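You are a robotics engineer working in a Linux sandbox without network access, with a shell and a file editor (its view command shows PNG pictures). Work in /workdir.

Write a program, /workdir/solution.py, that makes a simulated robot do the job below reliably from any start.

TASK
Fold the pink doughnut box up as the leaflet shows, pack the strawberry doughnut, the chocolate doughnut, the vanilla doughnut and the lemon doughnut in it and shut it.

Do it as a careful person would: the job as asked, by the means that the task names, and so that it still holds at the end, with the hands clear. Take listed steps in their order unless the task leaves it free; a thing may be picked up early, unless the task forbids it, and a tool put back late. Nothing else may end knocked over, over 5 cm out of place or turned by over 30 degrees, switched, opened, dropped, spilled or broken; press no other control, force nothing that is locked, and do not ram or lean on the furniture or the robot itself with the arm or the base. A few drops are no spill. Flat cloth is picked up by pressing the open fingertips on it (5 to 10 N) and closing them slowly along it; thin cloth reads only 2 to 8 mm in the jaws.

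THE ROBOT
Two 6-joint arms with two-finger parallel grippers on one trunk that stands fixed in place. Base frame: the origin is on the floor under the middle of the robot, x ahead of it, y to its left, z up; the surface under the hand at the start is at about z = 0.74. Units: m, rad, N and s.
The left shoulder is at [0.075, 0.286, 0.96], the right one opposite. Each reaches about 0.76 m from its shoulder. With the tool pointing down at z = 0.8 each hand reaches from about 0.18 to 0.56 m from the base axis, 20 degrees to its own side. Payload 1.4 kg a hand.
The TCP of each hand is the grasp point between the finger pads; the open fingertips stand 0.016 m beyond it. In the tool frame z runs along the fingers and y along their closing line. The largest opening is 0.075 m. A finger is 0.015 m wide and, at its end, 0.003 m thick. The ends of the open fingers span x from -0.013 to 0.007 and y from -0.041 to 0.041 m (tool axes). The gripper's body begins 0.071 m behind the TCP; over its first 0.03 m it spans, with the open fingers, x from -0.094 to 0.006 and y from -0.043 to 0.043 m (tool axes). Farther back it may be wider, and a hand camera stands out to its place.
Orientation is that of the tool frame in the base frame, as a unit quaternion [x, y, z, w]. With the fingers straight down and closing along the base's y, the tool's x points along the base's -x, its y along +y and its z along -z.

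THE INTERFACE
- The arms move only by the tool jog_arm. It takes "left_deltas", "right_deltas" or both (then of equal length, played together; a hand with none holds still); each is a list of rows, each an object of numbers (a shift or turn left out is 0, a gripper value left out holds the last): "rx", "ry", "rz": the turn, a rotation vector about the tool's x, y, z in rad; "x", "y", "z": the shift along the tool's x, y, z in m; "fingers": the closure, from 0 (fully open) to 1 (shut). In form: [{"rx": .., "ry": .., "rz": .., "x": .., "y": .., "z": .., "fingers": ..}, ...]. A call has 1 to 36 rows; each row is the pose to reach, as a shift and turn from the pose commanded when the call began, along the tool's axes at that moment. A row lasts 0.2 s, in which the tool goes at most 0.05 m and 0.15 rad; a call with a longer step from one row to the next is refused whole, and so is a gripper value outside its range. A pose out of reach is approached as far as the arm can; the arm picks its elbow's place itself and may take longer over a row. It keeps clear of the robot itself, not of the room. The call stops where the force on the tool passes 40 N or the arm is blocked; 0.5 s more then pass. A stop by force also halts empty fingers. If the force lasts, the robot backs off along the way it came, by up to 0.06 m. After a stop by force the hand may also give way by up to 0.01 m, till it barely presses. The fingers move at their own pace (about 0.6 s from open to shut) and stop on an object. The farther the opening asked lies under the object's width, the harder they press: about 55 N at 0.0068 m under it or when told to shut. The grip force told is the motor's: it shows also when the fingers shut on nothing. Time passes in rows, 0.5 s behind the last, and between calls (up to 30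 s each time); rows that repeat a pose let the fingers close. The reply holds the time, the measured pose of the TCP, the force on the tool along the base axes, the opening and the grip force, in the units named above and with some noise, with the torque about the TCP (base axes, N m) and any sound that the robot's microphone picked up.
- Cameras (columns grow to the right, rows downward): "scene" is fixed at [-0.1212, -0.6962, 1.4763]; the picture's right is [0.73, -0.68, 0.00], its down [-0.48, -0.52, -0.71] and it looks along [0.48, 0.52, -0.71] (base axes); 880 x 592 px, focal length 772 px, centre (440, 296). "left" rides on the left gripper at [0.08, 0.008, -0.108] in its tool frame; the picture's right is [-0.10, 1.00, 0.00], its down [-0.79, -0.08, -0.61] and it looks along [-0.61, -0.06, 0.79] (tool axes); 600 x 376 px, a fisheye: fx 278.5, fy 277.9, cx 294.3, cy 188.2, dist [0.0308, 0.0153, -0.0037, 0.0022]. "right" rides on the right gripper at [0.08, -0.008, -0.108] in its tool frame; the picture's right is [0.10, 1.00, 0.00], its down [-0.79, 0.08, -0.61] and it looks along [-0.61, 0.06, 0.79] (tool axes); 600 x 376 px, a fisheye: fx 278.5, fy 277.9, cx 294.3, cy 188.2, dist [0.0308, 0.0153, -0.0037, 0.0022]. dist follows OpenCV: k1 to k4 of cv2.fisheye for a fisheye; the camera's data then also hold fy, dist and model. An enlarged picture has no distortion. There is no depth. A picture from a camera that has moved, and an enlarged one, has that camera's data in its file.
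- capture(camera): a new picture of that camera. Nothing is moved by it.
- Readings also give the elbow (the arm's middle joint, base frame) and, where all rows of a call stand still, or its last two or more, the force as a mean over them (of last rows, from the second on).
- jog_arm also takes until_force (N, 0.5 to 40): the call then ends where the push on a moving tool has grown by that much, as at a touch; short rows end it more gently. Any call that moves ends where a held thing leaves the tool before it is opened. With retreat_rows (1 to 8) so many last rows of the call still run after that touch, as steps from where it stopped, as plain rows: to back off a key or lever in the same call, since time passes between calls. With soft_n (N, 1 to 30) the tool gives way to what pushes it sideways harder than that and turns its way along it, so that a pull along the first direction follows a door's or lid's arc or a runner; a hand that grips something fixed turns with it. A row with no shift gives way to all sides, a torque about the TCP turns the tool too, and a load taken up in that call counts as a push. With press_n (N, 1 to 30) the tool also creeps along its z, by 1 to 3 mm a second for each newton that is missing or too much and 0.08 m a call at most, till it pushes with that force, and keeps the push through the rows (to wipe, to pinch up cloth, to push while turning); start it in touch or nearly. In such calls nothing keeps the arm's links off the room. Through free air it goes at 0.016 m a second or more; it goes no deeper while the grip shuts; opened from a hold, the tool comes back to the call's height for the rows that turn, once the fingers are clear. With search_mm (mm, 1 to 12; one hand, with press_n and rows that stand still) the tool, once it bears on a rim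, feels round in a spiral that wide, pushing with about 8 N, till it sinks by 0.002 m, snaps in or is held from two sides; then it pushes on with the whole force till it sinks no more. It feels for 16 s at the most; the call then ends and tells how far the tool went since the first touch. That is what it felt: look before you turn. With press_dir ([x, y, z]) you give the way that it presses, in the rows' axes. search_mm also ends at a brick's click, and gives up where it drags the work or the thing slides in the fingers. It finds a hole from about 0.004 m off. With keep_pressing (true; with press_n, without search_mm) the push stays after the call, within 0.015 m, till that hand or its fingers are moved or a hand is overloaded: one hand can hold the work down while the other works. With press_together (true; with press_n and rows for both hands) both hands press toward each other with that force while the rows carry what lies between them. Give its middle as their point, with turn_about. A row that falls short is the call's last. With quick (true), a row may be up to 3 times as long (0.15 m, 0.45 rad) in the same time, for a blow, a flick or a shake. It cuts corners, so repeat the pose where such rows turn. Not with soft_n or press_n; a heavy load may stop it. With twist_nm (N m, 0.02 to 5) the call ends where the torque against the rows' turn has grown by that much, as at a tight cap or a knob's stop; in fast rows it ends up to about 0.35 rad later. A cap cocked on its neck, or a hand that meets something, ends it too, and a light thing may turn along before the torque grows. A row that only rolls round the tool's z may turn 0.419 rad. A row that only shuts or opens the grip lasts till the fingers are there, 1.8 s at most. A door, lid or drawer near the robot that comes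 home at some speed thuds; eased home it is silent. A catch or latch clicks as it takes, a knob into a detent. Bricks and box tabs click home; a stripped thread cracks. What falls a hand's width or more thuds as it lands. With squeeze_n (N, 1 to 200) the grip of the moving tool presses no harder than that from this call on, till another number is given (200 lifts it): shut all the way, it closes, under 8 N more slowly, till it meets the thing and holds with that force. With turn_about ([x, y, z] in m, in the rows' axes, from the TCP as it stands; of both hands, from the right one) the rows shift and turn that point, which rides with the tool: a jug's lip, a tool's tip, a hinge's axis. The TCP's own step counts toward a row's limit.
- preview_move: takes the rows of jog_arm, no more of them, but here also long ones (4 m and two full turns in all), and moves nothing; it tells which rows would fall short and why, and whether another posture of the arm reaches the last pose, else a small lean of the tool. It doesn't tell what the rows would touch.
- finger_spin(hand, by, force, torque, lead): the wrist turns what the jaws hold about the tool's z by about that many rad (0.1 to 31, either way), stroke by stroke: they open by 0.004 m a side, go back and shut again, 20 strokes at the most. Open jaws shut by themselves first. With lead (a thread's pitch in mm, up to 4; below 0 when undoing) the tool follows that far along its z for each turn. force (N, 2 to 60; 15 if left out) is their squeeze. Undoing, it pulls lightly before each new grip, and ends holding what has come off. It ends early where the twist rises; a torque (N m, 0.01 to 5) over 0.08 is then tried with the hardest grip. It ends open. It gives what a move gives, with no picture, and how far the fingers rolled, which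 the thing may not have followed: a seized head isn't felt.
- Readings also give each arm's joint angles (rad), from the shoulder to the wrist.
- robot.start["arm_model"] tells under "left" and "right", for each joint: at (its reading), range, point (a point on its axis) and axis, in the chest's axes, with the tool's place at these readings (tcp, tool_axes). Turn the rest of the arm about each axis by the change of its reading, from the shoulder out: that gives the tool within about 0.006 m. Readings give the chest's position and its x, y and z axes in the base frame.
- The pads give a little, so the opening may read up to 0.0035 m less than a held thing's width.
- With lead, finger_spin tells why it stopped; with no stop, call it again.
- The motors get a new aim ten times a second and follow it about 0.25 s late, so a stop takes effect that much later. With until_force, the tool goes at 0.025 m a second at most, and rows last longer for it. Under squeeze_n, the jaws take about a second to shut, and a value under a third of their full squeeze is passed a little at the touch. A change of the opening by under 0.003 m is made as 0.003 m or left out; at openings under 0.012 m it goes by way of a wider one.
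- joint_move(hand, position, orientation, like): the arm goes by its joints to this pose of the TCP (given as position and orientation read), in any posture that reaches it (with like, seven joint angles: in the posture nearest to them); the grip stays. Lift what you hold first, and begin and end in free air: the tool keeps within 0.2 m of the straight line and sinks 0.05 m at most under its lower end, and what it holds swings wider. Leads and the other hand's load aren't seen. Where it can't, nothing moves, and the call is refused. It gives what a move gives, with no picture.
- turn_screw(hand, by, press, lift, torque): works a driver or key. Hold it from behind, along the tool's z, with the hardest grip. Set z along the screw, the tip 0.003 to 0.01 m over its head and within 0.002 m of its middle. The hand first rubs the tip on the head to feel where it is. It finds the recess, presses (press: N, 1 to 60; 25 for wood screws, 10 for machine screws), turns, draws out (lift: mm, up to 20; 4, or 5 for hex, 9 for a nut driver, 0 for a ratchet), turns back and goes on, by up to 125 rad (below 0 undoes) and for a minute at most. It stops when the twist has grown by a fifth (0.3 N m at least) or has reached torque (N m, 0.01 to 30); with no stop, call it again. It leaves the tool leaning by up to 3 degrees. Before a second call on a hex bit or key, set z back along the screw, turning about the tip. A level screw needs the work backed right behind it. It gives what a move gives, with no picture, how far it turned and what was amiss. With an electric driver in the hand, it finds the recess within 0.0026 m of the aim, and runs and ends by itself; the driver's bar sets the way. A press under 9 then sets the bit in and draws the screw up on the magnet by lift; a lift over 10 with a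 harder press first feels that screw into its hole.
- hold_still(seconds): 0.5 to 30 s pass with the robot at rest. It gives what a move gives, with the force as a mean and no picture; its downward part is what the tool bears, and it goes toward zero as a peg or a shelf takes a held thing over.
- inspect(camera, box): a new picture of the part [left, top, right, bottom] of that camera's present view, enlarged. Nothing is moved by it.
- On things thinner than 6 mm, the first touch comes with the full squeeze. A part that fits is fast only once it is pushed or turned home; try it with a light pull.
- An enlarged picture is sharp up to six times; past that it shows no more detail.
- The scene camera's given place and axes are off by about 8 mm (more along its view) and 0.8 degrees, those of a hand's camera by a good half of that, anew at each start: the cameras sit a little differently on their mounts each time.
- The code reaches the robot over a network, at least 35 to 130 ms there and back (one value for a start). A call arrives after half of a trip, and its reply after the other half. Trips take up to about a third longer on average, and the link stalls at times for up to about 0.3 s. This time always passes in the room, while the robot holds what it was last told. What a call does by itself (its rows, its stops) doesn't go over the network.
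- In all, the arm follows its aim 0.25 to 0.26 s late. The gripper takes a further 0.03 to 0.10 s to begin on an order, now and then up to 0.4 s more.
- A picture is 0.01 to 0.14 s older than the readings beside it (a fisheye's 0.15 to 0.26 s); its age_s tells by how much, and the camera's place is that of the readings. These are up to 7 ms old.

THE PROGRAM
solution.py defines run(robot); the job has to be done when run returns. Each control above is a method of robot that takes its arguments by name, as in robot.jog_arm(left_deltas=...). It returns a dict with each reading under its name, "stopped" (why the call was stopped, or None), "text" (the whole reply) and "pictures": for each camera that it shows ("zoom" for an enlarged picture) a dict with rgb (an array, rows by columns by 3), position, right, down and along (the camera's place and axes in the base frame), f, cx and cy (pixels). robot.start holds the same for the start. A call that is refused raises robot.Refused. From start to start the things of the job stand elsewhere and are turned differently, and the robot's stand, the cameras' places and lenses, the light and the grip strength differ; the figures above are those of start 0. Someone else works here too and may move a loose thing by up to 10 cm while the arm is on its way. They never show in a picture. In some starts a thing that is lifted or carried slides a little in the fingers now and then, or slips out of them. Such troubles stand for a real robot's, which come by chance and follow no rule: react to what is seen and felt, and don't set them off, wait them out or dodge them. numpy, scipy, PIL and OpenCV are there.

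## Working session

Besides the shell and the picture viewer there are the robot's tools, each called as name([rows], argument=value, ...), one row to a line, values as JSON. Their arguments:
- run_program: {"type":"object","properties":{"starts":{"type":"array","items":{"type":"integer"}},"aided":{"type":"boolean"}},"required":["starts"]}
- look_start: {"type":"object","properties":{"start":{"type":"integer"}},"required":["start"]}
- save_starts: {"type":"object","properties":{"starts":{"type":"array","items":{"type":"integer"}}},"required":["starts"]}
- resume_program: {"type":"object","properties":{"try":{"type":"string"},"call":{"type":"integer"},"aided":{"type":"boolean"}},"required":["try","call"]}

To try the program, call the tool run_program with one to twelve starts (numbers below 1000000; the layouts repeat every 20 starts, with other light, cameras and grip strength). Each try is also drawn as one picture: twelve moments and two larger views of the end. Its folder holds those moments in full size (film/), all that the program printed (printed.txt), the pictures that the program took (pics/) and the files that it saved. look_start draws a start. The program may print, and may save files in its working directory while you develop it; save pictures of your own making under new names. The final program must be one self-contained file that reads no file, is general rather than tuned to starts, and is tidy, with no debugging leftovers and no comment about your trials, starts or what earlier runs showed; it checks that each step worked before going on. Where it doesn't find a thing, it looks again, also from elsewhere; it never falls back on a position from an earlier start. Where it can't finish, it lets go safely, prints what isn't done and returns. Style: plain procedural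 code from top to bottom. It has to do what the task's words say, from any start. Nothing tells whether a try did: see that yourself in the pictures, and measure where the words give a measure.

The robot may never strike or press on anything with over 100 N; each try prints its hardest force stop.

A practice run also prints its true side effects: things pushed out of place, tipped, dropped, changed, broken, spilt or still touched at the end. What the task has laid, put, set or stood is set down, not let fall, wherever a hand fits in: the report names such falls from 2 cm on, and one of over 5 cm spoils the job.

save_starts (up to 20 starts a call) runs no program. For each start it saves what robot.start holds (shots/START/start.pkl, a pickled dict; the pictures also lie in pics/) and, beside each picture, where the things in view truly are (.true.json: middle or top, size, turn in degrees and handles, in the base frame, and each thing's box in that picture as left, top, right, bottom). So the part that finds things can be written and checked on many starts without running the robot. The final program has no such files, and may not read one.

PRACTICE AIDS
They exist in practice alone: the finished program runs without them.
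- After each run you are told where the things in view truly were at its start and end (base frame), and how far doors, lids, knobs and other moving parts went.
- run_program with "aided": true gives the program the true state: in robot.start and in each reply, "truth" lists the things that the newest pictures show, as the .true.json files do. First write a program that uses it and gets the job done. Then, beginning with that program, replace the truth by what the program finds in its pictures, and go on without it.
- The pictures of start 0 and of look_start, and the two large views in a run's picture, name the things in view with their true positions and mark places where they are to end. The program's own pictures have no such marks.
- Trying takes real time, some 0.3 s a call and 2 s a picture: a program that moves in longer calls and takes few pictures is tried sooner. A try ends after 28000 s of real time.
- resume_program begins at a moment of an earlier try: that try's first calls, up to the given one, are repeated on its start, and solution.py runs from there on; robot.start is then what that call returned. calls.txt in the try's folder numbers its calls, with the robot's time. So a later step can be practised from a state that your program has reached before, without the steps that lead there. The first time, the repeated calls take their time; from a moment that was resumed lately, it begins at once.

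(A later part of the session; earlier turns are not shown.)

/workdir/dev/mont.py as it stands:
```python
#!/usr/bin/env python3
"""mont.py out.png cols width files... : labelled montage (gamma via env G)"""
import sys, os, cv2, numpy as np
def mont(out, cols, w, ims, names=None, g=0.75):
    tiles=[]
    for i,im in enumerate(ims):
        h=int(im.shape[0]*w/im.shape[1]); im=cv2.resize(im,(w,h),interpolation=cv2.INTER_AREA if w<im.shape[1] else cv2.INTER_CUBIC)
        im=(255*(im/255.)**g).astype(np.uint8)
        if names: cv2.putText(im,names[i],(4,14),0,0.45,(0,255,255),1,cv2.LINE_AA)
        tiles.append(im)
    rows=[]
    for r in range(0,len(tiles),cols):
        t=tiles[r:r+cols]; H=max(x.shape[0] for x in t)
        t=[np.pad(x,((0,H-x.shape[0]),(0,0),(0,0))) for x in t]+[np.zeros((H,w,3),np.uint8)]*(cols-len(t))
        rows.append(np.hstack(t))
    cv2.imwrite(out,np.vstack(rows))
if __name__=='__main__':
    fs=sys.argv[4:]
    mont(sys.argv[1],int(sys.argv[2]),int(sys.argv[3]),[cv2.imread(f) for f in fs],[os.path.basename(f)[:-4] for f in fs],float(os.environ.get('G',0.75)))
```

```bash
cd /workdir && cat src/j_pack.py && cat src/d_sweets.py
```

```text
# ---------------------------------------------------------------- packing the doughnuts

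GENTLE_SQUEEZE, CARRY_HEIGHT = 2.2, 0.07
PLACES = np.array([(0.039, -0.043, 0), (-0.039, -0.043, 0), (0.039, 0.031, 0), (-0.039, 0.031, 0)])


def doughnut_grip(middle, bearing, lean):
    """Jaws on either side of a doughnut; the hand's top leans toward its camera, which stands at this bearing."""
    way = np.array([np.cos(np.radians(bearing)), np.sin(np.radians(bearing)), 0.0])
    height = TABLE + DOUGHNUT_MIDDLE - 0.001 + 0.008 * np.sin(np.radians(lean))
    return tool_pose(np.r_[middle, height], leaning(lean, way), way, (-0.005, 0, 0.008))


def hand_outline(width):
    """Points on the outer edges of the fingers and on the underside of the camera, in the tool frame."""
    depths = np.arange(0, 0.088, 0.004)
    thickness = np.interp(depths, (0, 0.028, 0.064, 0.087), (0.002, 0.007, 0.022, 0.028))
    fingers = [(x, side * (width / 2 + share * t), TIP - depth) for depth, t in zip(depths, thickness)
               for x, share in ((0.005, 1.0), (-0.01 - 0.97 * depth, 0.4)) for side in (-1, 1)]
    return np.array(fingers + list(product(np.arange(0.066, 0.1, 0.008), np.arange(-0.024, 0.025, 0.008), (-0.095,))))


def gap_around(S, T, width, others):
    """How far a hand at this frame keeps from the box's walls and lid and from these doughnuts."""
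    points = apply(T, hand_outline(width))
    gaps = [np.max([np.linalg.norm(points[:, :2] - middle, axis=1) - DOUGHNUT_RADIUS,
                    points[:, 2] - TABLE - 0.027], axis=0).min() for middle in others]
    for name, F in panel_frames(crease_angles(S)).items():
        if name != "floor":
            flat = apply(inverse(box_frame(S) @ F), points)
            normals, limits = sides_of(PANELS[name]["outline"])
            beyond = np.maximum((flat[:, :2] @ normals.T - limits).max(axis=1), 0)
            gaps.append(np.hypot(beyond, flat[:, 2] - CARD / 2).min() - CARD / 2)
    return min(gaps)


def best_bearing(S, hand, middle, lean, width, others):
    """The bearing at which this hand has most room at a doughnut: its worth, and the bearing."""
    home = np.degrees(np.arctan2(*(ARM_BASE[hand][:2] - middle)[::-1]))
    best = (-np.inf, 0.0)
    for off in range(-90, 91, 15):
        T = doughnut_grip(middle, home + off, lean)
        if at_ease(S, hand, T) and at_ease(S, hand, raised(T, CARRY_HEIGHT)):
            failures = sum(np.all(np.abs(untwist(inverse(F) @ T)) < np.repeat((0.02, 0.15), 3)) for F in S["missed"])
            worth = min(gap_around(S, T, width, others), 0.012) - 2e-5 * abs(off) - 0.008 * failures
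            best = max(best, (worth, home + off))
    return best


def plan_carry(S, middle, place, others):
    """How to bring a doughnut to a place: the plan's worth, the hand, its lean, and its bearings at both ends."""
    plans = []
    for hand, lean in product(HANDS, (0, 10, 20, 26, 32)):
        (a, taking), (b, setting) = (best_bearing(S, hand, point, lean, width, others)
                                     for point, width in ((middle, 0.07), (apply(box_frame(S), place)[:2], 0.062)))
        worth = min(a, b) + 0.1 * (a + b) - 1e-4 * lean - 0.008 * (hand != S["packer"])
        plans.append((worth, hand, lean, taking, setting))
    return max(plans)


def holds_doughnut(S, hand):
    return 0.038 < S["width"][hand] < 0.062


def take_doughnut(S, hand, middle, bearing, lean):
    """Look at a doughnut from close by, and close the jaws on it gently; tells whether they hold it."""
    for _ in range(3):
        if not travel(S, hand, raised(doughnut_grip(middle, bearing, lean), 0.06), OPEN, CARRY_HEIGHT):
            return False
        seen = see_doughnuts(S, hand, take(S, hand))
        before, middle = middle, min(seen, key=lambda point: np.linalg.norm(point - middle), default=None)
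        if middle is None or np.linalg.norm(middle - before) > 0.03:
            return False
        if np.linalg.norm(middle - before) < 0.012:
            break
    T = doughnut_grip(middle, bearing, lean)
    if not glide(S, hand, raised(T, 0.034), 0.07):
        return False
    settle(S, hand, raised(T, 0.034), 0.002, 2)
    if not (glide(S, hand, T, speed=0.05)
            and play(S, {hand: [S["aim"][hand]] * 9}, {hand: 0.0}, squeeze_n=GENTLE_SQUEEZE)):
        return False
    sweets(S, 'gripped', hand, middle)  #dev
    return holds_doughnut(S, hand)


def set_doughnut(S, hand, place, bearing, lean):
    """Carry the held doughnut to a place of the box and lower it to the floor; tells whether it was held so far."""
    def grip():
        return doughnut_grip(apply(box_frame(S), place)[:2], bearing, lean)

    T = true_tool(S, hand)
    if not (follow(S, hand, between(T, raised(T, CARRY_HEIGHT), 4), rest=0) and holds_doughnut(S, hand)
            and glide(S, hand, raised(grip(), CARRY_HEIGHT), speed=0.15) and holds_doughnut(S, hand)):
        return False
    box_may_have_moved(S, 0.003)
    if not look(S, hand):
        return False
    compare(S, 'over box')  #dev
    done = (glide(S, hand, raised(grip(), CARRY_HEIGHT), rest=0)
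            and glide(S, hand, shifted(grip(), -0.001 * UP), speed=0.05))
    sweets(S, 'down', hand, grip()[:2, 3])  #dev
    return done and holds_doughnut(S, hand)


def carry_doughnut(S, middle, place, hand, lean, taking, setting):
    """Bring a doughnut to its place, or else put it back; tells whether it was set down there."""
    done = False
    if take_doughnut(S, hand, middle, taking, lean):
        S["carrying"], home = True, true_tool(S, hand)
        done = set_doughnut(S, hand, place, setting, lean)
        if not done and holds_doughnut(S, hand):
            S["missed"].append(doughnut_grip(apply(box_frame(S), place)[:2], setting, lean))
            travel(S, hand, home, height=CARRY_HEIGHT)
        S["carrying"] = False
    else:
        S["missed"].append(doughnut_grip(middle, taking, lean))
    width = min(max(S["width"][hand], 0.05) + 0.011, OPEN)
    play(S, {hand: [S["aim"][hand]] * 4}, {hand: width})
    T = true_tool(S, hand)
    follow(S, hand, between(T, raised(T, CARRY_HEIGHT), 5), width, squeeze_n=200)
    sweets(S, 'left', hand, T[:2, 3])  #dev
    return done


def pack_with(S, hand):
    """Make this the hand that works over the tray and the box, the other one keeping aside."""
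    if hand != S["packer"]:
        park(S, S["packer"], lid_top(S))
        S["packer"] = hand
        look_down(S, hand, apply(box_frame(S), (0, 0.06, 0)), lid_top(S))


def doughnuts_near(S, point):
    """The doughnuts that show from above a point of the table."""
    for hand in sorted(HANDS, key=lambda hand: hand != S["packer"]):
        if view_pose(S, hand, point) is not None:
            pack_with(S, hand)
            picture = look_down(S, hand, point, 0.1)
            if picture:
                return see_doughnuts(S, hand, picture), picture
    return [], None


def in_box(S, middle):
    return np.abs(apply(inverse(box_frame(S)), np.r_[middle, TABLE])[:2]).max() < 0.085


def survey(S):
    """The doughnuts in the box and those outside it; where some are missing, it looks farther afield."""
    inside = []
    for _ in range(2):
        before = box_frame(S)[:3, 3]
        picture = doughnuts_near(S, apply(box_frame(S), (0, 0.02, 0)))[1]
        box_may_have_moved(S, 0.003)
        if picture and look(S, S["packer"], picture=picture):
            inside = [middle for middle in see_doughnuts(S, S["packer"], picture) if in_box(S, middle)]
            if np.linalg.norm(box_frame(S)[:3, 3] - before) < 0.03:
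                break
    tray, outside = S["tray"].mean(axis=0), []
    gap = (tray + apply(box_frame(S), (0, 0.1, 0))[:2]) / 2
    for point in (tray, gap, tray + (0, 0.12), tray + (0.08, 0), tray - (0.1, 0), gap + (0.08, -0.08),
                  gap - (0.1, 0.08)):
        if len(inside) + len(outside) >= len(PLACES):
            break
        outside += [middle for middle in doughnuts_near(S, point)[0] if np.linalg.norm(middle - point) < 0.16
                    and not in_box(S, middle) and all(np.linalg.norm(middle - other) > 0.035 for other in outside)]
    print('survey', np.round(1000 * np.array(inside)).tolist(), np.round(1000 * np.array(outside)).tolist())  #dev
    return inside, outside[:len(PLACES) - len(inside)]


def pack_doughnuts(S):
    """Set the doughnuts in their places, the back row first; one that slipped is taken up and set down anew."""
    S["packer"], S["missed"], filled = "right", [], []
    pack_with(S, "left")
    for _ in range(14):
        inside, outside = survey(S)
        spots = apply(box_frame(S), PLACES)[:, :2]
        filled = [k for k in filled if any(np.linalg.norm(middle - spots[k]) < 0.02 for middle in inside)]
        if len(filled) == len(PLACES):
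            return park(S, S["packer"], 0.1)
        strays = [middle for middle in inside if all(np.linalg.norm(middle - spots[k]) >= 0.02 for k in filled)]
        plans = []
        for middle in strays or outside:
            others = [other for other in inside + outside if other is not middle]
            free = [k for k, spot in enumerate(spots) if all(np.linalg.norm(other - spot) > 0.058 for other in others)]
            plans += [(plan_carry(S, middle, PLACES[k], others), k, middle) for k in free[:1]]
        if plans:
            (worth, hand, *grip), k, middle = max(plans, key=lambda plan: plan[0])
            print('plan', k, middle * 1000, '%.4f' % worth, hand, np.round(grip))  #dev
            if worth > -0.02:
                pack_with(S, hand)
                filled += [k] * carry_doughnut(S, middle, PLACES[k], hand, *grip)
    return False


# ---------------------------------------------------------------- seeing the tray and the doughnuts

GRID_STEP = 0.002
GRID = np.dstack(np.meshgrid(np.arange(0.06, 0.72, GRID_STEP), np.arange(-0.56, 0.56, GRID_STEP), indexing="ij"))
TRAY_HALF, DOUGHNUT_RADIUS, DOUGHNUT_MIDDLE = 0.09, 0.026, 0.0145


def top_view(S, camera, picture, height):
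    """The picture laid on a level grid this high over the table: its colours, and where they can be trusted."""
    V = camera_model(S, camera, picture)(S["x"])
    points = np.dstack([GRID, np.full(GRID.shape[:2], TABLE + height)])
    pixels = project(picture, apply(inverse(V), points))
    rgb = cv2.GaussianBlur(picture["rgb"].astype(np.float32), (0, 0), 0.7)
    dark = np.uint8(rgb.max(axis=2) < 0.5 * np.percentile(rgb.max(axis=2), 70)) & (np.ptp(rgb, axis=2) < 25)
    labels = cv2.connectedComponents(dark)[1]
    robot = (labels > 0) & (np.bincount(labels.ravel())[labels] > 1500)
    clear = cv2.erode(np.float32(~robot), np.ones((5, 5)), borderValue=0)
    steep = np.linalg.norm(points[..., :2] - V[:2, 3], axis=2) < 1.6 * (V[2, 3] - TABLE)
    return np.dstack([sample(rgb[..., k], pixels) for k in range(3)]), (sample(clear, pixels) > 0.99) & steep


def warmth(rgb):
    """How far a colour lies from grey toward orange."""
    return (rgb[..., 0] - rgb[..., 2]) / (rgb[..., 0] + 20)


def offsets(reach):
    """The grid's x and y within this reach of a middle cell."""
    steps = GRID_STEP * np.arange(-int(reach / GRID_STEP), int(reach / GRID_STEP) + 1)
    return np.meshgrid(steps, steps, indexing="ij")


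def mean_over(image, clear, shape):
    """For each cell the image's mean over the clear part of a shape laid there, and the share that is clear."""
    total, share = (cv2.filter2D(np.float32(layer), -1, np.float32(shape / shape.sum()), borderType=cv2.BORDER_CONSTANT)
                    for layer in (image * clear, clear))
    return total / np.maximum(share, 0.01), share


def see_tray(S, camera, picture):
    """The corners of the grey tray, or None."""
    rgb, clear = top_view(S, camera, picture, 0.006)
    x, y = offsets(1.7 * TRAY_HALF)
    best = (0.2, None)
    for yaw in np.radians(np.arange(-45, 45, 5)):
        out = np.abs([x * np.cos(yaw) + y * np.sin(yaw), y * np.cos(yaw) - x * np.sin(yaw)]).max(axis=0) - TRAY_HALF
        (rim, a), (table, b) = (mean_over(warmth(rgb), clear, np.abs(out - band) < 0.006) for band in (-0.007, 0.007))
        score = (table - rim) * (np.minimum(a, b) > 0.55)
        if score.max() > best[0]:
            corners = TRAY_HALF * np.array([(1, 1, 0), (1, -1, 0), (-1, -1, 0), (-1, 1, 0)])
            best = score.max(), apply(on_table(*GRID.reshape(-1, 2)[score.argmax()], yaw), corners)[:, :2]
    return best[1]


def see_doughnuts(S, camera, picture):
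    """The middles of the orange rings that have a dark hole, the plainest first."""
    rgb, clear = top_view(S, camera, picture, DOUGHNUT_MIDDLE)
    orange, bright = warmth(rgb), cv2.GaussianBlur(rgb[..., 0], (0, 0), 0.8)
    wood = S["wood"].setdefault(camera, np.median(orange[clear & (orange > 0.33)]))
    radius = np.hypot(*offsets(0.04))
    ring, around = (radius > 0.012) & (radius < 0.026), (radius > 0.028) & (radius < 0.038)
    (dough, a), (ground, b) = (mean_over(np.clip(orange - wood, -0.12, 0.14), clear, shape) for shape in (ring, around))
    darkest = cv2.erode(np.where(clear, bright, 255), np.uint8(np.hypot(*offsets(0.008)) < 0.009))
    hole = 1 - darkest / (mean_over(bright, clear, ring)[0] + 1)
    score = (dough - ground) * (dough > 0.01) * (hole > 0.2) * (a > 0.65) * (b > 0.5)
    middles = []
    S["dbg2"] = (rgb, clear, dough, score.copy(), hole)  #dev
    while score.max() > 0.04:
        cell = np.unravel_index(score.argmax(), score.shape)
        distance = np.linalg.norm(GRID - GRID[cell], axis=2)
        weight = np.maximum(score - 0.85 * score[cell], 0) * (distance < 0.015)
        middles.append(np.tensordot(weight, GRID, 2) / weight.sum())
        score[distance < 0.04] = 0
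    return middles
```

```bash
cd /workdir && ls runs/102_start132 runs/102_start132/film && ls runs/102_start132/pics | grep png | tail -60 | tr '\n' ' ' && cat runs/102_start132/printed.txt | tail -20 && tail -150 runs/102_start132/calls.txt | cut -c1-200 | head -80
```

```text
runs/102_start132:
calls.txt
film
film.png
pics
printed.txt
solution.py

runs/102_start132/film:
00_0s.png
01_42s.png
02_97s.png
03_138s.png
04_198s.png
05_318s.png
06_441s.png
07_677s.png
08_796s.png
09_931s.png
10_1148s.png
11_1331s.png
594_left.png 596_left.png 598_left.png 600_left.png 603_left.png 605_left.png 607_left.png 615_left.png 621_left.png 623_left.png 630_left.png 637_left.png 639_left.png 641_left.png 643_left.png 645_left.png 647_left.png 649_left.png 651_left.png 653_left.png 655_left.png 657_left.png 659_left.png 661_left.png 663_left.png 665_left.png 667_left.png 669_left.png 671_left.png 679_left.png 684_left.png 686_left.png 688_left.png 690_left.png 692_left.png 694_left.png 696_left.png 698_left.png 700_left.png 706_left.png 713_left.png 715_left.png 717_left.png 719_left.png 721_left.png 723_left.png 725_left.png 727_left.png 729_left.png 737_left.png 742_left.png 744_left.png 747_left.png 749_left.png 751_left.png 753_left.png 755_left.png 757_left.png 759_left.png 767_left.png Move cut short at 456 s: left hand out of reach, approached as far as the arm can: row 1 (row 1: the arm can't take that pose from this posture; short by 0.0 m and 0.052 rad)
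Move cut short at 814 s: left hand out of reach, approached as far as the arm can: row 1 (row 1: the arm can't take that pose from this posture; short by 0.0 m and 0.07 rad)
Move cut short at 857 s: stopped in row 5 (left hand): the held thing left the tool; the commanded pose is now the measured one
Not done: pack the doughnuts; shut the lid
567 1071.7 s capture
568 1073.2 s jog_arm
569 1074.2 s jog_arm
570 1075.9 s jog_arm
571 1079.6 s jog_arm
572 1081.3 s jog_arm
573 1082.5 s jog_arm
574 1082.6 s capture
575 1084.2 s jog_arm
576 1086.6 s jog_arm
577 1088.1 s jog_arm
578 1089.9 s jog_arm
579 1095.9 s jog_arm
580 1096.0 s capture
581 1098.3 s jog_arm
582 1098.3 s capture
583 1102.3 s jog_arm
584 1102.3 s capture
585 1104.2 s jog_arm
586 1104.3 s capture
587 1107.0 s jog_arm
588 1107.2 s capture
589 1109.3 s jog_arm
590 1109.4 s capture
591 1112.0 s jog_arm
592 1112.1 s capture
593 1115.6 s jog_arm
594 1115.6 s capture
595 1118.5 s jog_arm
596 1118.6 s capture
597 1120.8 s jog_arm
598 1120.9 s capture
599 1124.8 s jog_arm
600 1124.9 s capture
601 1127.0 s jog_arm
602 1127.0 s capture
603 1129.7 s jog_arm
604 1129.8 s capture
605 1131.9 s jog_arm
606 1131.9 s capture
607 1134.6 s jog_arm
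608 1134.7 s capture
609 1137.4 s jog_arm
610 1137.4 s capture
611 1139.5 s jog_arm
612 1139.6 s capture
613 1146.4 s jog_arm
614 1146.5 s capture
615 1147.9 s jog_arm
616 1148.9 s jog_arm
617 1150.5 s jog_arm
618 1154.3 s jog_arm
619 1155.8 s jog_arm
620 1158.0 s jog_arm
621 1158.1 s capture
622 1161.6 s jog_arm
623 1163.2 s jog_arm
624 1165.2 s jog_arm
625 1171.2 s jog_arm
626 1171.2 s capture
627 1175.1 s jog_arm
628 1175.2 s capture
629 1177.3 s jog_arm
630 1177.3 s capture
631 1180.0 s jog_arm
632 1180.1 s capture
633 1182.1 s jog_arm
634 1182.2 s capture
635 1184.9 s jog_arm
636 1184.9 s capture
637 1188.4 s jog_arm
638 1188.5 s capture
639 1191.4 s jog_arm
640 1191.4 s capture
641 1195.6 s jog_arm
642 1195.7 s capture
643 1197.2 s jog_arm
644 1198.8 s jog_arm
645 1202.5 s jog_arm
646 1204.1 s jog_arm
```

```bash
cd /workdir && cat src/e_move.py && cat src/y_run.py
```

```text
# ---------------------------------------------------------------- moving

OPEN, PINCH = 0.075, 0.001


def tool_pose(point, fingers, front, spot=(0.0, 0.0, TIP)):
    """The tool frame with this spot of it at the point, its z along `fingers` and its x toward `front`."""
    z = unit(fingers)
    y = unit(np.cross(z, front))
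    R = np.column_stack([np.cross(y, z), y, z])
    return frame(R, np.asarray(point) - R @ spot)


def body_gap(S, hand, T):
    """How much more room than it needs a hand at this frame has to its upper arm, its arm's foot and the stand."""
    aimed, joints, _ = arm_chain(hand, readings_for(S, hand, T)[0])
    points = apply(aimed, [(0.08, 0, -0.108), *product((-0.094, 0.006), (-0.043, 0.043), (-0.071, -0.1))])
    camera = np.arange(len(points)) == 0
    return np.min([distance_to_link(points, joints[1], joints[2]) - 0.092,
                   distance_to_link(points, joints[0] - 0.1 * UP, joints[0]) - 0.092 - 0.023 * camera,
                   np.linalg.norm(np.maximum(points[:, ::2] - STAND_CORNER, 0), axis=1) - 0.03 - 0.02 * camera])


def at_ease(S, hand, T):
    """Whether the arm reaches a frame with room to spare."""
    return readings_for(S, hand, T)[1] > 0.06 and body_gap(S, hand, T) > 0


def friction(load):
    """How far the aim has to lead each joint to move it."""
    return np.array([4, 5, 5, 12, 13, 10]) / 1000 + np.array([0, 1.8, 2.6, 2, 0, 0]) * np.abs(load) / 1000


def aims_for(S, hand, poses, pushes=None):
    """The joint aims that lead the soft arm along these true frames, with these pushes."""
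    bias, scale = S["drag"][hand]
    way, before, aims = S["way"][hand], true_joints(S, hand), []
    for k, T in enumerate(poses):
        q = links_for(S, hand, T)
        way = np.clip(way + (q - before) / 0.003, -1, 1)
        before = q
        S["push"][hand] = np.zeros(3) if pushes is None else pushes[k]
        torques = push_torques(hand, q, S["push"][hand])
        load = weight_torques(hand, q) - torques
        aims.append(q - joint_errors(arm_errors(S, hand), load, 0.01 * way) + bias
                    + 0.9 * way * scale * friction(load) + torques / STIFFNESS)
    S["way"][hand] = way
    return aims


def fits_a_row(hand, a, b):
    v = untwist(inverse(forward(hand, a)) @ forward(hand, b))
    return np.linalg.norm(v[:3]) < 0.044 and np.linalg.norm(v[3:]) < 0.14


def short_steps(S, aims):
    """The rows of joint aims, with more between them where a step is too long: (number of the row, aims)."""
    steps, last = [], {hand: S["aim"][hand] for hand in aims}
    for k in range(max(len(rows) for rows in aims.values())):
        goal = {hand: np.clip(rows[min(k, len(rows) - 1)], JOINT_LOW, JOINT_HIGH) for hand, rows in aims.items()}
        for parts in range(1, 100):
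            lines = {hand: np.linspace(last[hand], goal[hand], parts + 1) for hand in aims}
            if all(fits_a_row(hand, a, b) for hand, line in lines.items() for a, b in zip(line, line[1:])):
                break
        steps += [(k, {hand: lines[hand][i + 1] for hand in aims}) for i in range(parts)]
        last = goal
    return steps


def jog(S, steps, widths, **options):
    """One call of jog_arm with these steps."""
    deltas = {}
    for hand in steps[0][1]:
        back = inverse(forward(hand, S["aim"][hand]))
        rows = deltas[hand + "_deltas"] = []
        for k, goal in steps:
            delta = untwist(back @ forward(hand, goal[hand]))
            rows.append(dict(zip(("x", "y", "z", "rx", "ry", "rz"), delta.tolist())))
            if hand in widths:
                S["aimed width"][hand] = widths[hand][min(k, len(widths[hand]) - 1)]
                rows[-1]["fingers"] = float(np.clip(1 - S["aimed width"][hand] / OPEN, 0, 1))
        S["aim"][hand] = steps[-1][1][hand]
    reply = S["robot"].jog_arm(**deltas, **options)
    note_readings(S, reply)
    S["clicks"] += str(reply.get("heard")).count("click")
    return reply


def play(S, aims, widths=None, **options):
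    """Send joint aims and openings row by row; goes on after a grip on card lost its touch, but after no other stop."""
    widths = {hand: np.ravel(values) for hand, values in (widths or {}).items()}
    steps = short_steps(S, aims)
    while steps:
        reply = jog(S, steps[:36], widths, **options)
        short = re.search(r".*out of reach.*", reply["text"])
        if not (reply["stopped"] or short):
            steps = steps[36:]
            continue
        wanted, lost = dict(S["aim"]), HANDS if reply["stopped"] else list(steps[0][1])
        S["astray"].update(lost)
        S["aim"].update({hand: S["q"][hand].copy() for hand in lost})
        slip = re.search(r"row (\d+).*left the tool", str(reply["stopped"]))
        if not slip or S["carrying"]:
            print("Move cut short at %.0f s:" % reply["time"], reply["stopped"] or short[0])
            for hand in lost:
                S["way"][hand], S["push"][hand] = np.zeros(6), np.zeros(3)
            return False
        steps = steps[min(int(slip[1]), len(steps)) - 1:]
        rest = short_steps(S, {hand: [goal.get(hand, wanted[hand]) for _, goal in steps] for hand in HANDS})
        steps = [(steps[k][0], goal) for k, goal in rest]
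    return True


def wait(S, seconds):
    note_readings(S, S["robot"].hold_still(seconds=seconds))


def between(A, B, count):
    """Frames from A, left out, to B; the fingertip goes straight."""
    spin = untwist(inverse(A) @ B)[3:]
    a, b = tip_of(A), tip_of(B)
    poses = []
    for share in np.arange(1, count + 1) / count:
        R = A[:3, :3] @ cv2.Rodrigues(spin * share)[0]
        poses.append(frame(R, a + share * (b - a) - TIP * R[:, 2]))
    return poses


def follow(S, hand, poses, width=None, pushes=None, rest=1, **options):
    aims = aims_for(S, hand, poses, pushes)
    return play(S, {hand: aims + aims[-1:] * rest}, None if width is None else {hand: width}, **options)


def lead(S, hand, poses, widths, most=16, lift=16, astray=np.inf):
    """Go from frame to frame against unknown forces: after each, the push grows by what the soft arm gave way.
    The push stays under `most`, and upward under `lift`; the move is given up once the hand is so far astray."""
    push = S["push"][hand][:3]
    for T, width in zip(poses, np.broadcast_to(widths, len(poses))):
        if not follow(S, hand, [T], width, [push], rest=0):
            return False
        miss = tip_of(T) - tip_of(true_tool(S, hand))
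        if lift == 0: strace(S, T, push)  #dev
        if np.linalg.norm(miss) > astray:
            return False
        J = np.array([push_torques(hand, S["q"][hand], e) for e in np.eye(3)])
        push = push + 0.6 * np.linalg.solve(J / STIFFNESS @ J.T + 0.0007 * np.eye(3), miss)
        push = np.minimum(push * min(1.0, most / (np.linalg.norm(push) + 1e-9)), (most, most, lift))
    return True


def glide(S, hand, T, width=None, speed=0.08, rest=2):
    """Go straight to a true frame."""
    now = true_tool(S, hand)
    v = untwist(inverse(now) @ T)
    count = int(max(np.linalg.norm(v[:3]) / (0.2 * speed), np.linalg.norm(v[3:]) / 0.1)) + 1
    return follow(S, hand, between(now, T, count), width, rest=rest)


def arc(hand, A, B):
    """Frames from A, left out, to B, on the way that the joints take evenly."""
    a, b = joints_for(hand, A), joints_for(hand, B)
    v = untwist(inverse(A) @ B)
    count = int(max(np.linalg.norm(v[:3]) / 0.035, np.linalg.norm(v[3:]) / 0.12, np.abs(b - a).max() / 0.12)) + 1
    return [forward(hand, a + (b - a) * (k + 1) / count) for k in range(count)]


def raised(T, height):
    """The frame lifted till its fingertips are this high over the table."""
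    return shifted(T, max(0.0, TABLE + height - tip_of(T)[2]) * UP)


def way_across(S, hand, A, B, height):
    """Frames from A, left out, to B, at least so high; where the hand would brush the robot it swings farther out."""
    ways = []
    for x in (0.0, 0.31, 0.35, 0.39):
        stations = [A] + [shifted(T, (x - tip_of(T)[0], 0, 0)) for T in (A, B) if tip_of(T)[0] < x] + [B]
        poses = [raised(F, height) for a, b in zip(stations, stations[1:]) for F in arc(hand, a, b)]
        ways.append((min(body_gap(S, hand, F) for F in poses), poses))
        if ways[-1][0] > min(0.0, body_gap(S, hand, A), body_gap(S, hand, B)) - 0.003:
            break
    return max(ways, key=lambda way: way[0])[1]


def travel(S, hand, T, width=None, height=0.09):
    """Go up to this height, across, and down to a true frame; tells whether the hand got there."""
    for _ in range(2):
        if hand in S["astray"]:
            withdraw(S, hand)
        now = true_tool(S, hand)
        up, over = raised(now, height), raised(T, height)
        rise, fall = (int(np.linalg.norm(B[:3, 3] - A[:3, 3]) / 0.025 + 0.9) for A, B in ((now, up), (over, T)))
        poses = between(now, up, rise) + way_across(S, hand, up, over, height) + between(over, T, fall + 1)
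        widths = width if width is None or not rise else [S["aimed width"][hand]] * rise + [width]
        if follow(S, hand, poses, widths, rest=2) and np.linalg.norm(tip_of(true_tool(S, hand)) - tip_of(T)) < 0.02:
            learn_friction(S, hand)
            return True
        print('travel missed by', 1000 * (tip_of(true_tool(S, hand)) - tip_of(T)), S['reply']['text'][:200])  #dev
        S["astray"].add(hand)
    return False


def learn_friction(S, hand):
    """Fit the friction to how far the joints lag behind their aims after a free move."""
    q, way = S["q"][hand], S["way"][hand]
    bias, scale = S["drag"][hand]
    size = friction(weight_torques(hand, q))
    miss = (S["aim"][hand] - q - bias - way * scale * size) * (np.abs(way) > 0.99)
    S["drag"][hand] = np.array([bias + 0.15 * miss, np.clip(scale + 0.15 * miss * way / size, 0.4, 2.0)])


def settle(S, hand, T, within=0.0012, tries=3):
    """Correct the aim, in free air, till the fingertip is where this frame has it."""
    for _ in range(tries):
        if np.linalg.norm(tip_of(true_tool(S, hand)) - tip_of(T)) < within:
            return True
        q, lead = S["q"][hand], S["aim"][hand] - S["q"][hand]
        miss = links_for(S, hand, T) - true_joints(S, hand)
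        bias, scale = S["drag"][hand]
        way = np.sign(miss)
        needed = bias + 0.9 * way * scale * friction(weight_torques(hand, q))
        aim = q + miss + way * np.maximum(way * lead, way * needed)
        moves = np.abs(miss) > 0.0015
        S["way"][hand] = np.where(moves, way, S["way"][hand])
        play(S, {hand: [np.where(moves, aim, S["aim"][hand])] * 2})
    return False


def find_aim(S, hand):
    """After a stop, in free air: make the arm's aim a known one again."""
    reply = S["reply"]
    try:
        note_readings(S, S["robot"].joint_move(hand=hand, position=list(reply[hand + "_position"]),
                                               orientation=list(reply[hand + "_orientation"]),
                                               like=list(reply[hand + "_joint angles"])))
        S["aim"][hand] = backward(hand, tool_read(reply, hand))[0]
    except S["robot"].Refused:
        step = np.array([0.02, -0.06, -0.05, 0.04, 0.04, 0.04])
        for _ in range(2):
            home, lags = S["aim"][hand].copy(), []
            for aim in (home + step, home):
                play(S, {hand: [aim] * 3})
                lags.append(S["q"][hand] - aim)
            S["aim"][hand] = home + np.mean(lags, axis=0) + S["drag"][hand][0]
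    S["way"][hand] = np.zeros(6)
    S["astray"].discard(hand)


def withdraw(S, hand, width=None, distance=0.06):
    """Ease off, draw the fingers back along themselves, and find the aim again if a stop lost it."""
    T = true_tool(S, hand)
    back = unit(UP - T[:3, 2])
    poses = [T] + [shifted(T, share * distance * back) for share in (0.05, 0.2, 0.5, 1.0)]
    follow(S, hand, poses, width, pushes=[0.4 * S["push"][hand]] + [np.zeros(3)] * 4)
    if hand in S["astray"]:
        find_aim(S, hand)


# ---------------------------------------------------------------- the job

STEPS = (("find the blank and the tray", get_ready),
         ("fold the sides up", fold_sides),
         ("fold the ears in", fold_ears),
         ("fold and lock the front wall", fold_front),
         ("fold the back wall up", fold_back),
         ("fold the lid's wings and flap in", fold_lid_parts),
         ("stand the box ready", ready_for_packing),
         ("pack the doughnuts", pack_doughnuts),
         ("shut the lid", shut_lid))


def clear_hands(S):
    """Let go of whatever is held, and take both hands up and aside."""
    for hand in HANDS[::-1]:
        withdraw(S, hand, min(S["width"][hand] + 0.016, OPEN))
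        park(S, hand, max(lid_top(S), 0.12))


def run(robot):
    S = new_state(robot)
    for k, (words, step) in enumerate(STEPS):
        try:
            done = step(S)
        except robot.Refused as refusal:
            print("Refused:", refusal)
            done = False
        if not done:
            print("Not done:", "; ".join(words for words, _ in STEPS[k:]))
            break
    clear_hands(S)
```

```bash
cd /workdir && awk '$2>800 && $2<960' runs/102_start132/calls.txt | tr '\n' ';' | cut -c1-3000; echo; ls runs/102_start132/pics | grep png | tr '\n' ' ' | cut -c1-4000
```

```text
411 800.5 s jog_arm;412 804.1 s jog_arm;413 805.5 s jog_arm;414 808.5 s jog_arm;415 808.6 s capture;416 810.2 s jog_arm;417 812.6 s jog_arm;418 814.0 s jog_arm;419 815.8 s jog_arm;420 817.5 s jog_arm;421 818.3 s joint_move;422 821.5 s jog_arm;423 821.6 s capture;424 825.5 s jog_arm;425 825.6 s capture;426 827.5 s jog_arm;427 827.6 s capture;428 830.2 s jog_arm;429 830.3 s capture;430 832.4 s jog_arm;431 832.4 s capture;432 835.1 s jog_arm;433 835.2 s capture;434 838.8 s jog_arm;435 838.8 s capture;436 841.7 s jog_arm;437 841.8 s capture;438 847.7 s jog_arm;439 847.8 s capture;440 849.2 s jog_arm;441 850.8 s jog_arm;442 855.1 s jog_arm;443 857.3 s jog_arm;444 858.9 s jog_arm;445 860.7 s jog_arm;446 862.6 s jog_arm;447 863.4 s joint_move;448 868.7 s jog_arm;449 868.8 s capture;450 873.1 s jog_arm;451 873.2 s capture;452 875.3 s jog_arm;453 875.4 s capture;454 878.0 s jog_arm;455 878.1 s capture;456 880.2 s jog_arm;457 880.2 s capture;458 882.9 s jog_arm;459 883.0 s capture;460 886.5 s jog_arm;461 886.6 s capture;462 889.5 s jog_arm;463 889.5 s capture;464 895.5 s jog_arm;465 895.6 s capture;466 897.0 s jog_arm;467 898.6 s jog_arm;468 902.4 s jog_arm;469 904.0 s jog_arm;470 905.2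 s jog_arm;471 905.3 s capture;472 908.0 s jog_arm;473 909.6 s jog_arm;474 911.6 s jog_arm;475 917.2 s jog_arm;476 917.3 s capture;477 921.1 s jog_arm;478 921.2 s capture;479 923.1 s jog_arm;480 923.1 s capture;481 925.8 s jog_arm;482 925.9 s capture;483 928.0 s jog_arm;484 928.0 s capture;485 930.7 s jog_arm;486 930.8 s capture;487 934.2 s jog_arm;488 934.3 s capture;489 937.2 s jog_arm;490 937.2 s capture;491 942.9 s jog_arm;492 942.9 s capture;493 944.4 s jog_arm;494 946.0 s jog_arm;495 949.7 s jog_arm;496 951.3 s jog_arm;497 953.5 s jog_arm;498 953.6 s capture;499 955.1 s jog_arm;500 957.5 s jog_arm;501 959.3 s jog_arm;

000_left.png 000_right.png 000_scene.png 004_right.png 005_zoom.png 007_right.png 010_right.png 011_zoom.png 013_right.png 025_right.png 037_right.png 048_right.png 070_right.png 072_right.png 084_right.png 095_right.png 114_right.png 118_left.png 119_zoom.png 121_left.png 124_left.png 125_zoom.png 127_left.png 132_right.png 144_right.png 146_right.png 157_right.png 164_right.png 175_right.png 178_right.png 189_right.png 195_right.png 205_right.png 214_right.png 219_left.png 255_right.png 280_right.png 297_right.png 316_right.png 318_right.png 328_right.png 333_right.png 335_right.png 345_right.png 347_right.png 357_right.png 361_right.png 363_right.png 373_right.png 377_right.png 379_right.png 398_right.png 403_left.png 405_left.png 408_left.png 410_left.png 416_left.png 422_left.png 424_left.png 426_left.png 434_left.png 440_left.png 442_left.png 444_left.png 446_left.png 448_left.png 450_left.png 452_left.png 454_left.png 456_left.png 459_left.png 466_left.png 474_left.png 476_left.png 478_left.png 480_left.png 482_left.png 484_left.png 487_left.png 489_left.png 491_left.png 501_left.png 503_left.png 505_left.png 507_left.png 509_left.png 512_left.png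 514_left.png 516_left.png 518_left.png 524_left.png 529_left.png 531_left.png 533_left.png 535_left.png 537_left.png 540_left.png 542_left.png 544_left.png 546_left.png 552_left.png 558_left.png 560_left.png 562_left.png 564_left.png 566_left.png 569_left.png 571_left.png 573_left.png 575_left.png 577_left.png 584_left.png 590_left.png 592_left.png 594_left.png 596_left.png 598_left.png 600_left.png 603_left.png 605_left.png 607_left.png 615_left.png 621_left.png 623_left.png 630_left.png 637_left.png 639_left.png 641_left.png 643_left.png 645_left.png 647_left.png 649_left.png 651_left.png 653_left.png 655_left.png 657_left.png 659_left.png 661_left.png 663_left.png 665_left.png 667_left.png 669_left.png 671_left.png 679_left.png 684_left.png 686_left.png 688_left.png 690_left.png 692_left.png 694_left.png 696_left.png 698_left.png 700_left.png 706_left.png 713_left.png 715_left.png 717_left.png 719_left.png 721_left.png 723_left.png 725_left.png 727_left.png 729_left.png 737_left.png 742_left.png 744_left.png 747_left.png 749_left.png 751_left.png 753_left.png 755_left.png 757_left.png 759_left.png 767_left.png 
```

```bash
cd /workdir && P=runs/102_start132/pics && python3 dev/mont.py m.png 4 480 $P/403_left.png $P/405_left.png $P/408_left.png $P/410_left.png $P/416_left.png $P/422_left.png $P/424_left.png $P/426_left.png $P/434_left.png $P/440_left.png $P/442_left.png $P/444_left.png $P/459_left.png $P/466_left.png $P/474_left.png $P/476_left.png $P/491_left.png $P/501_left.png $P/503_left.png $P/518_left.png
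```

```text
(no output)
```

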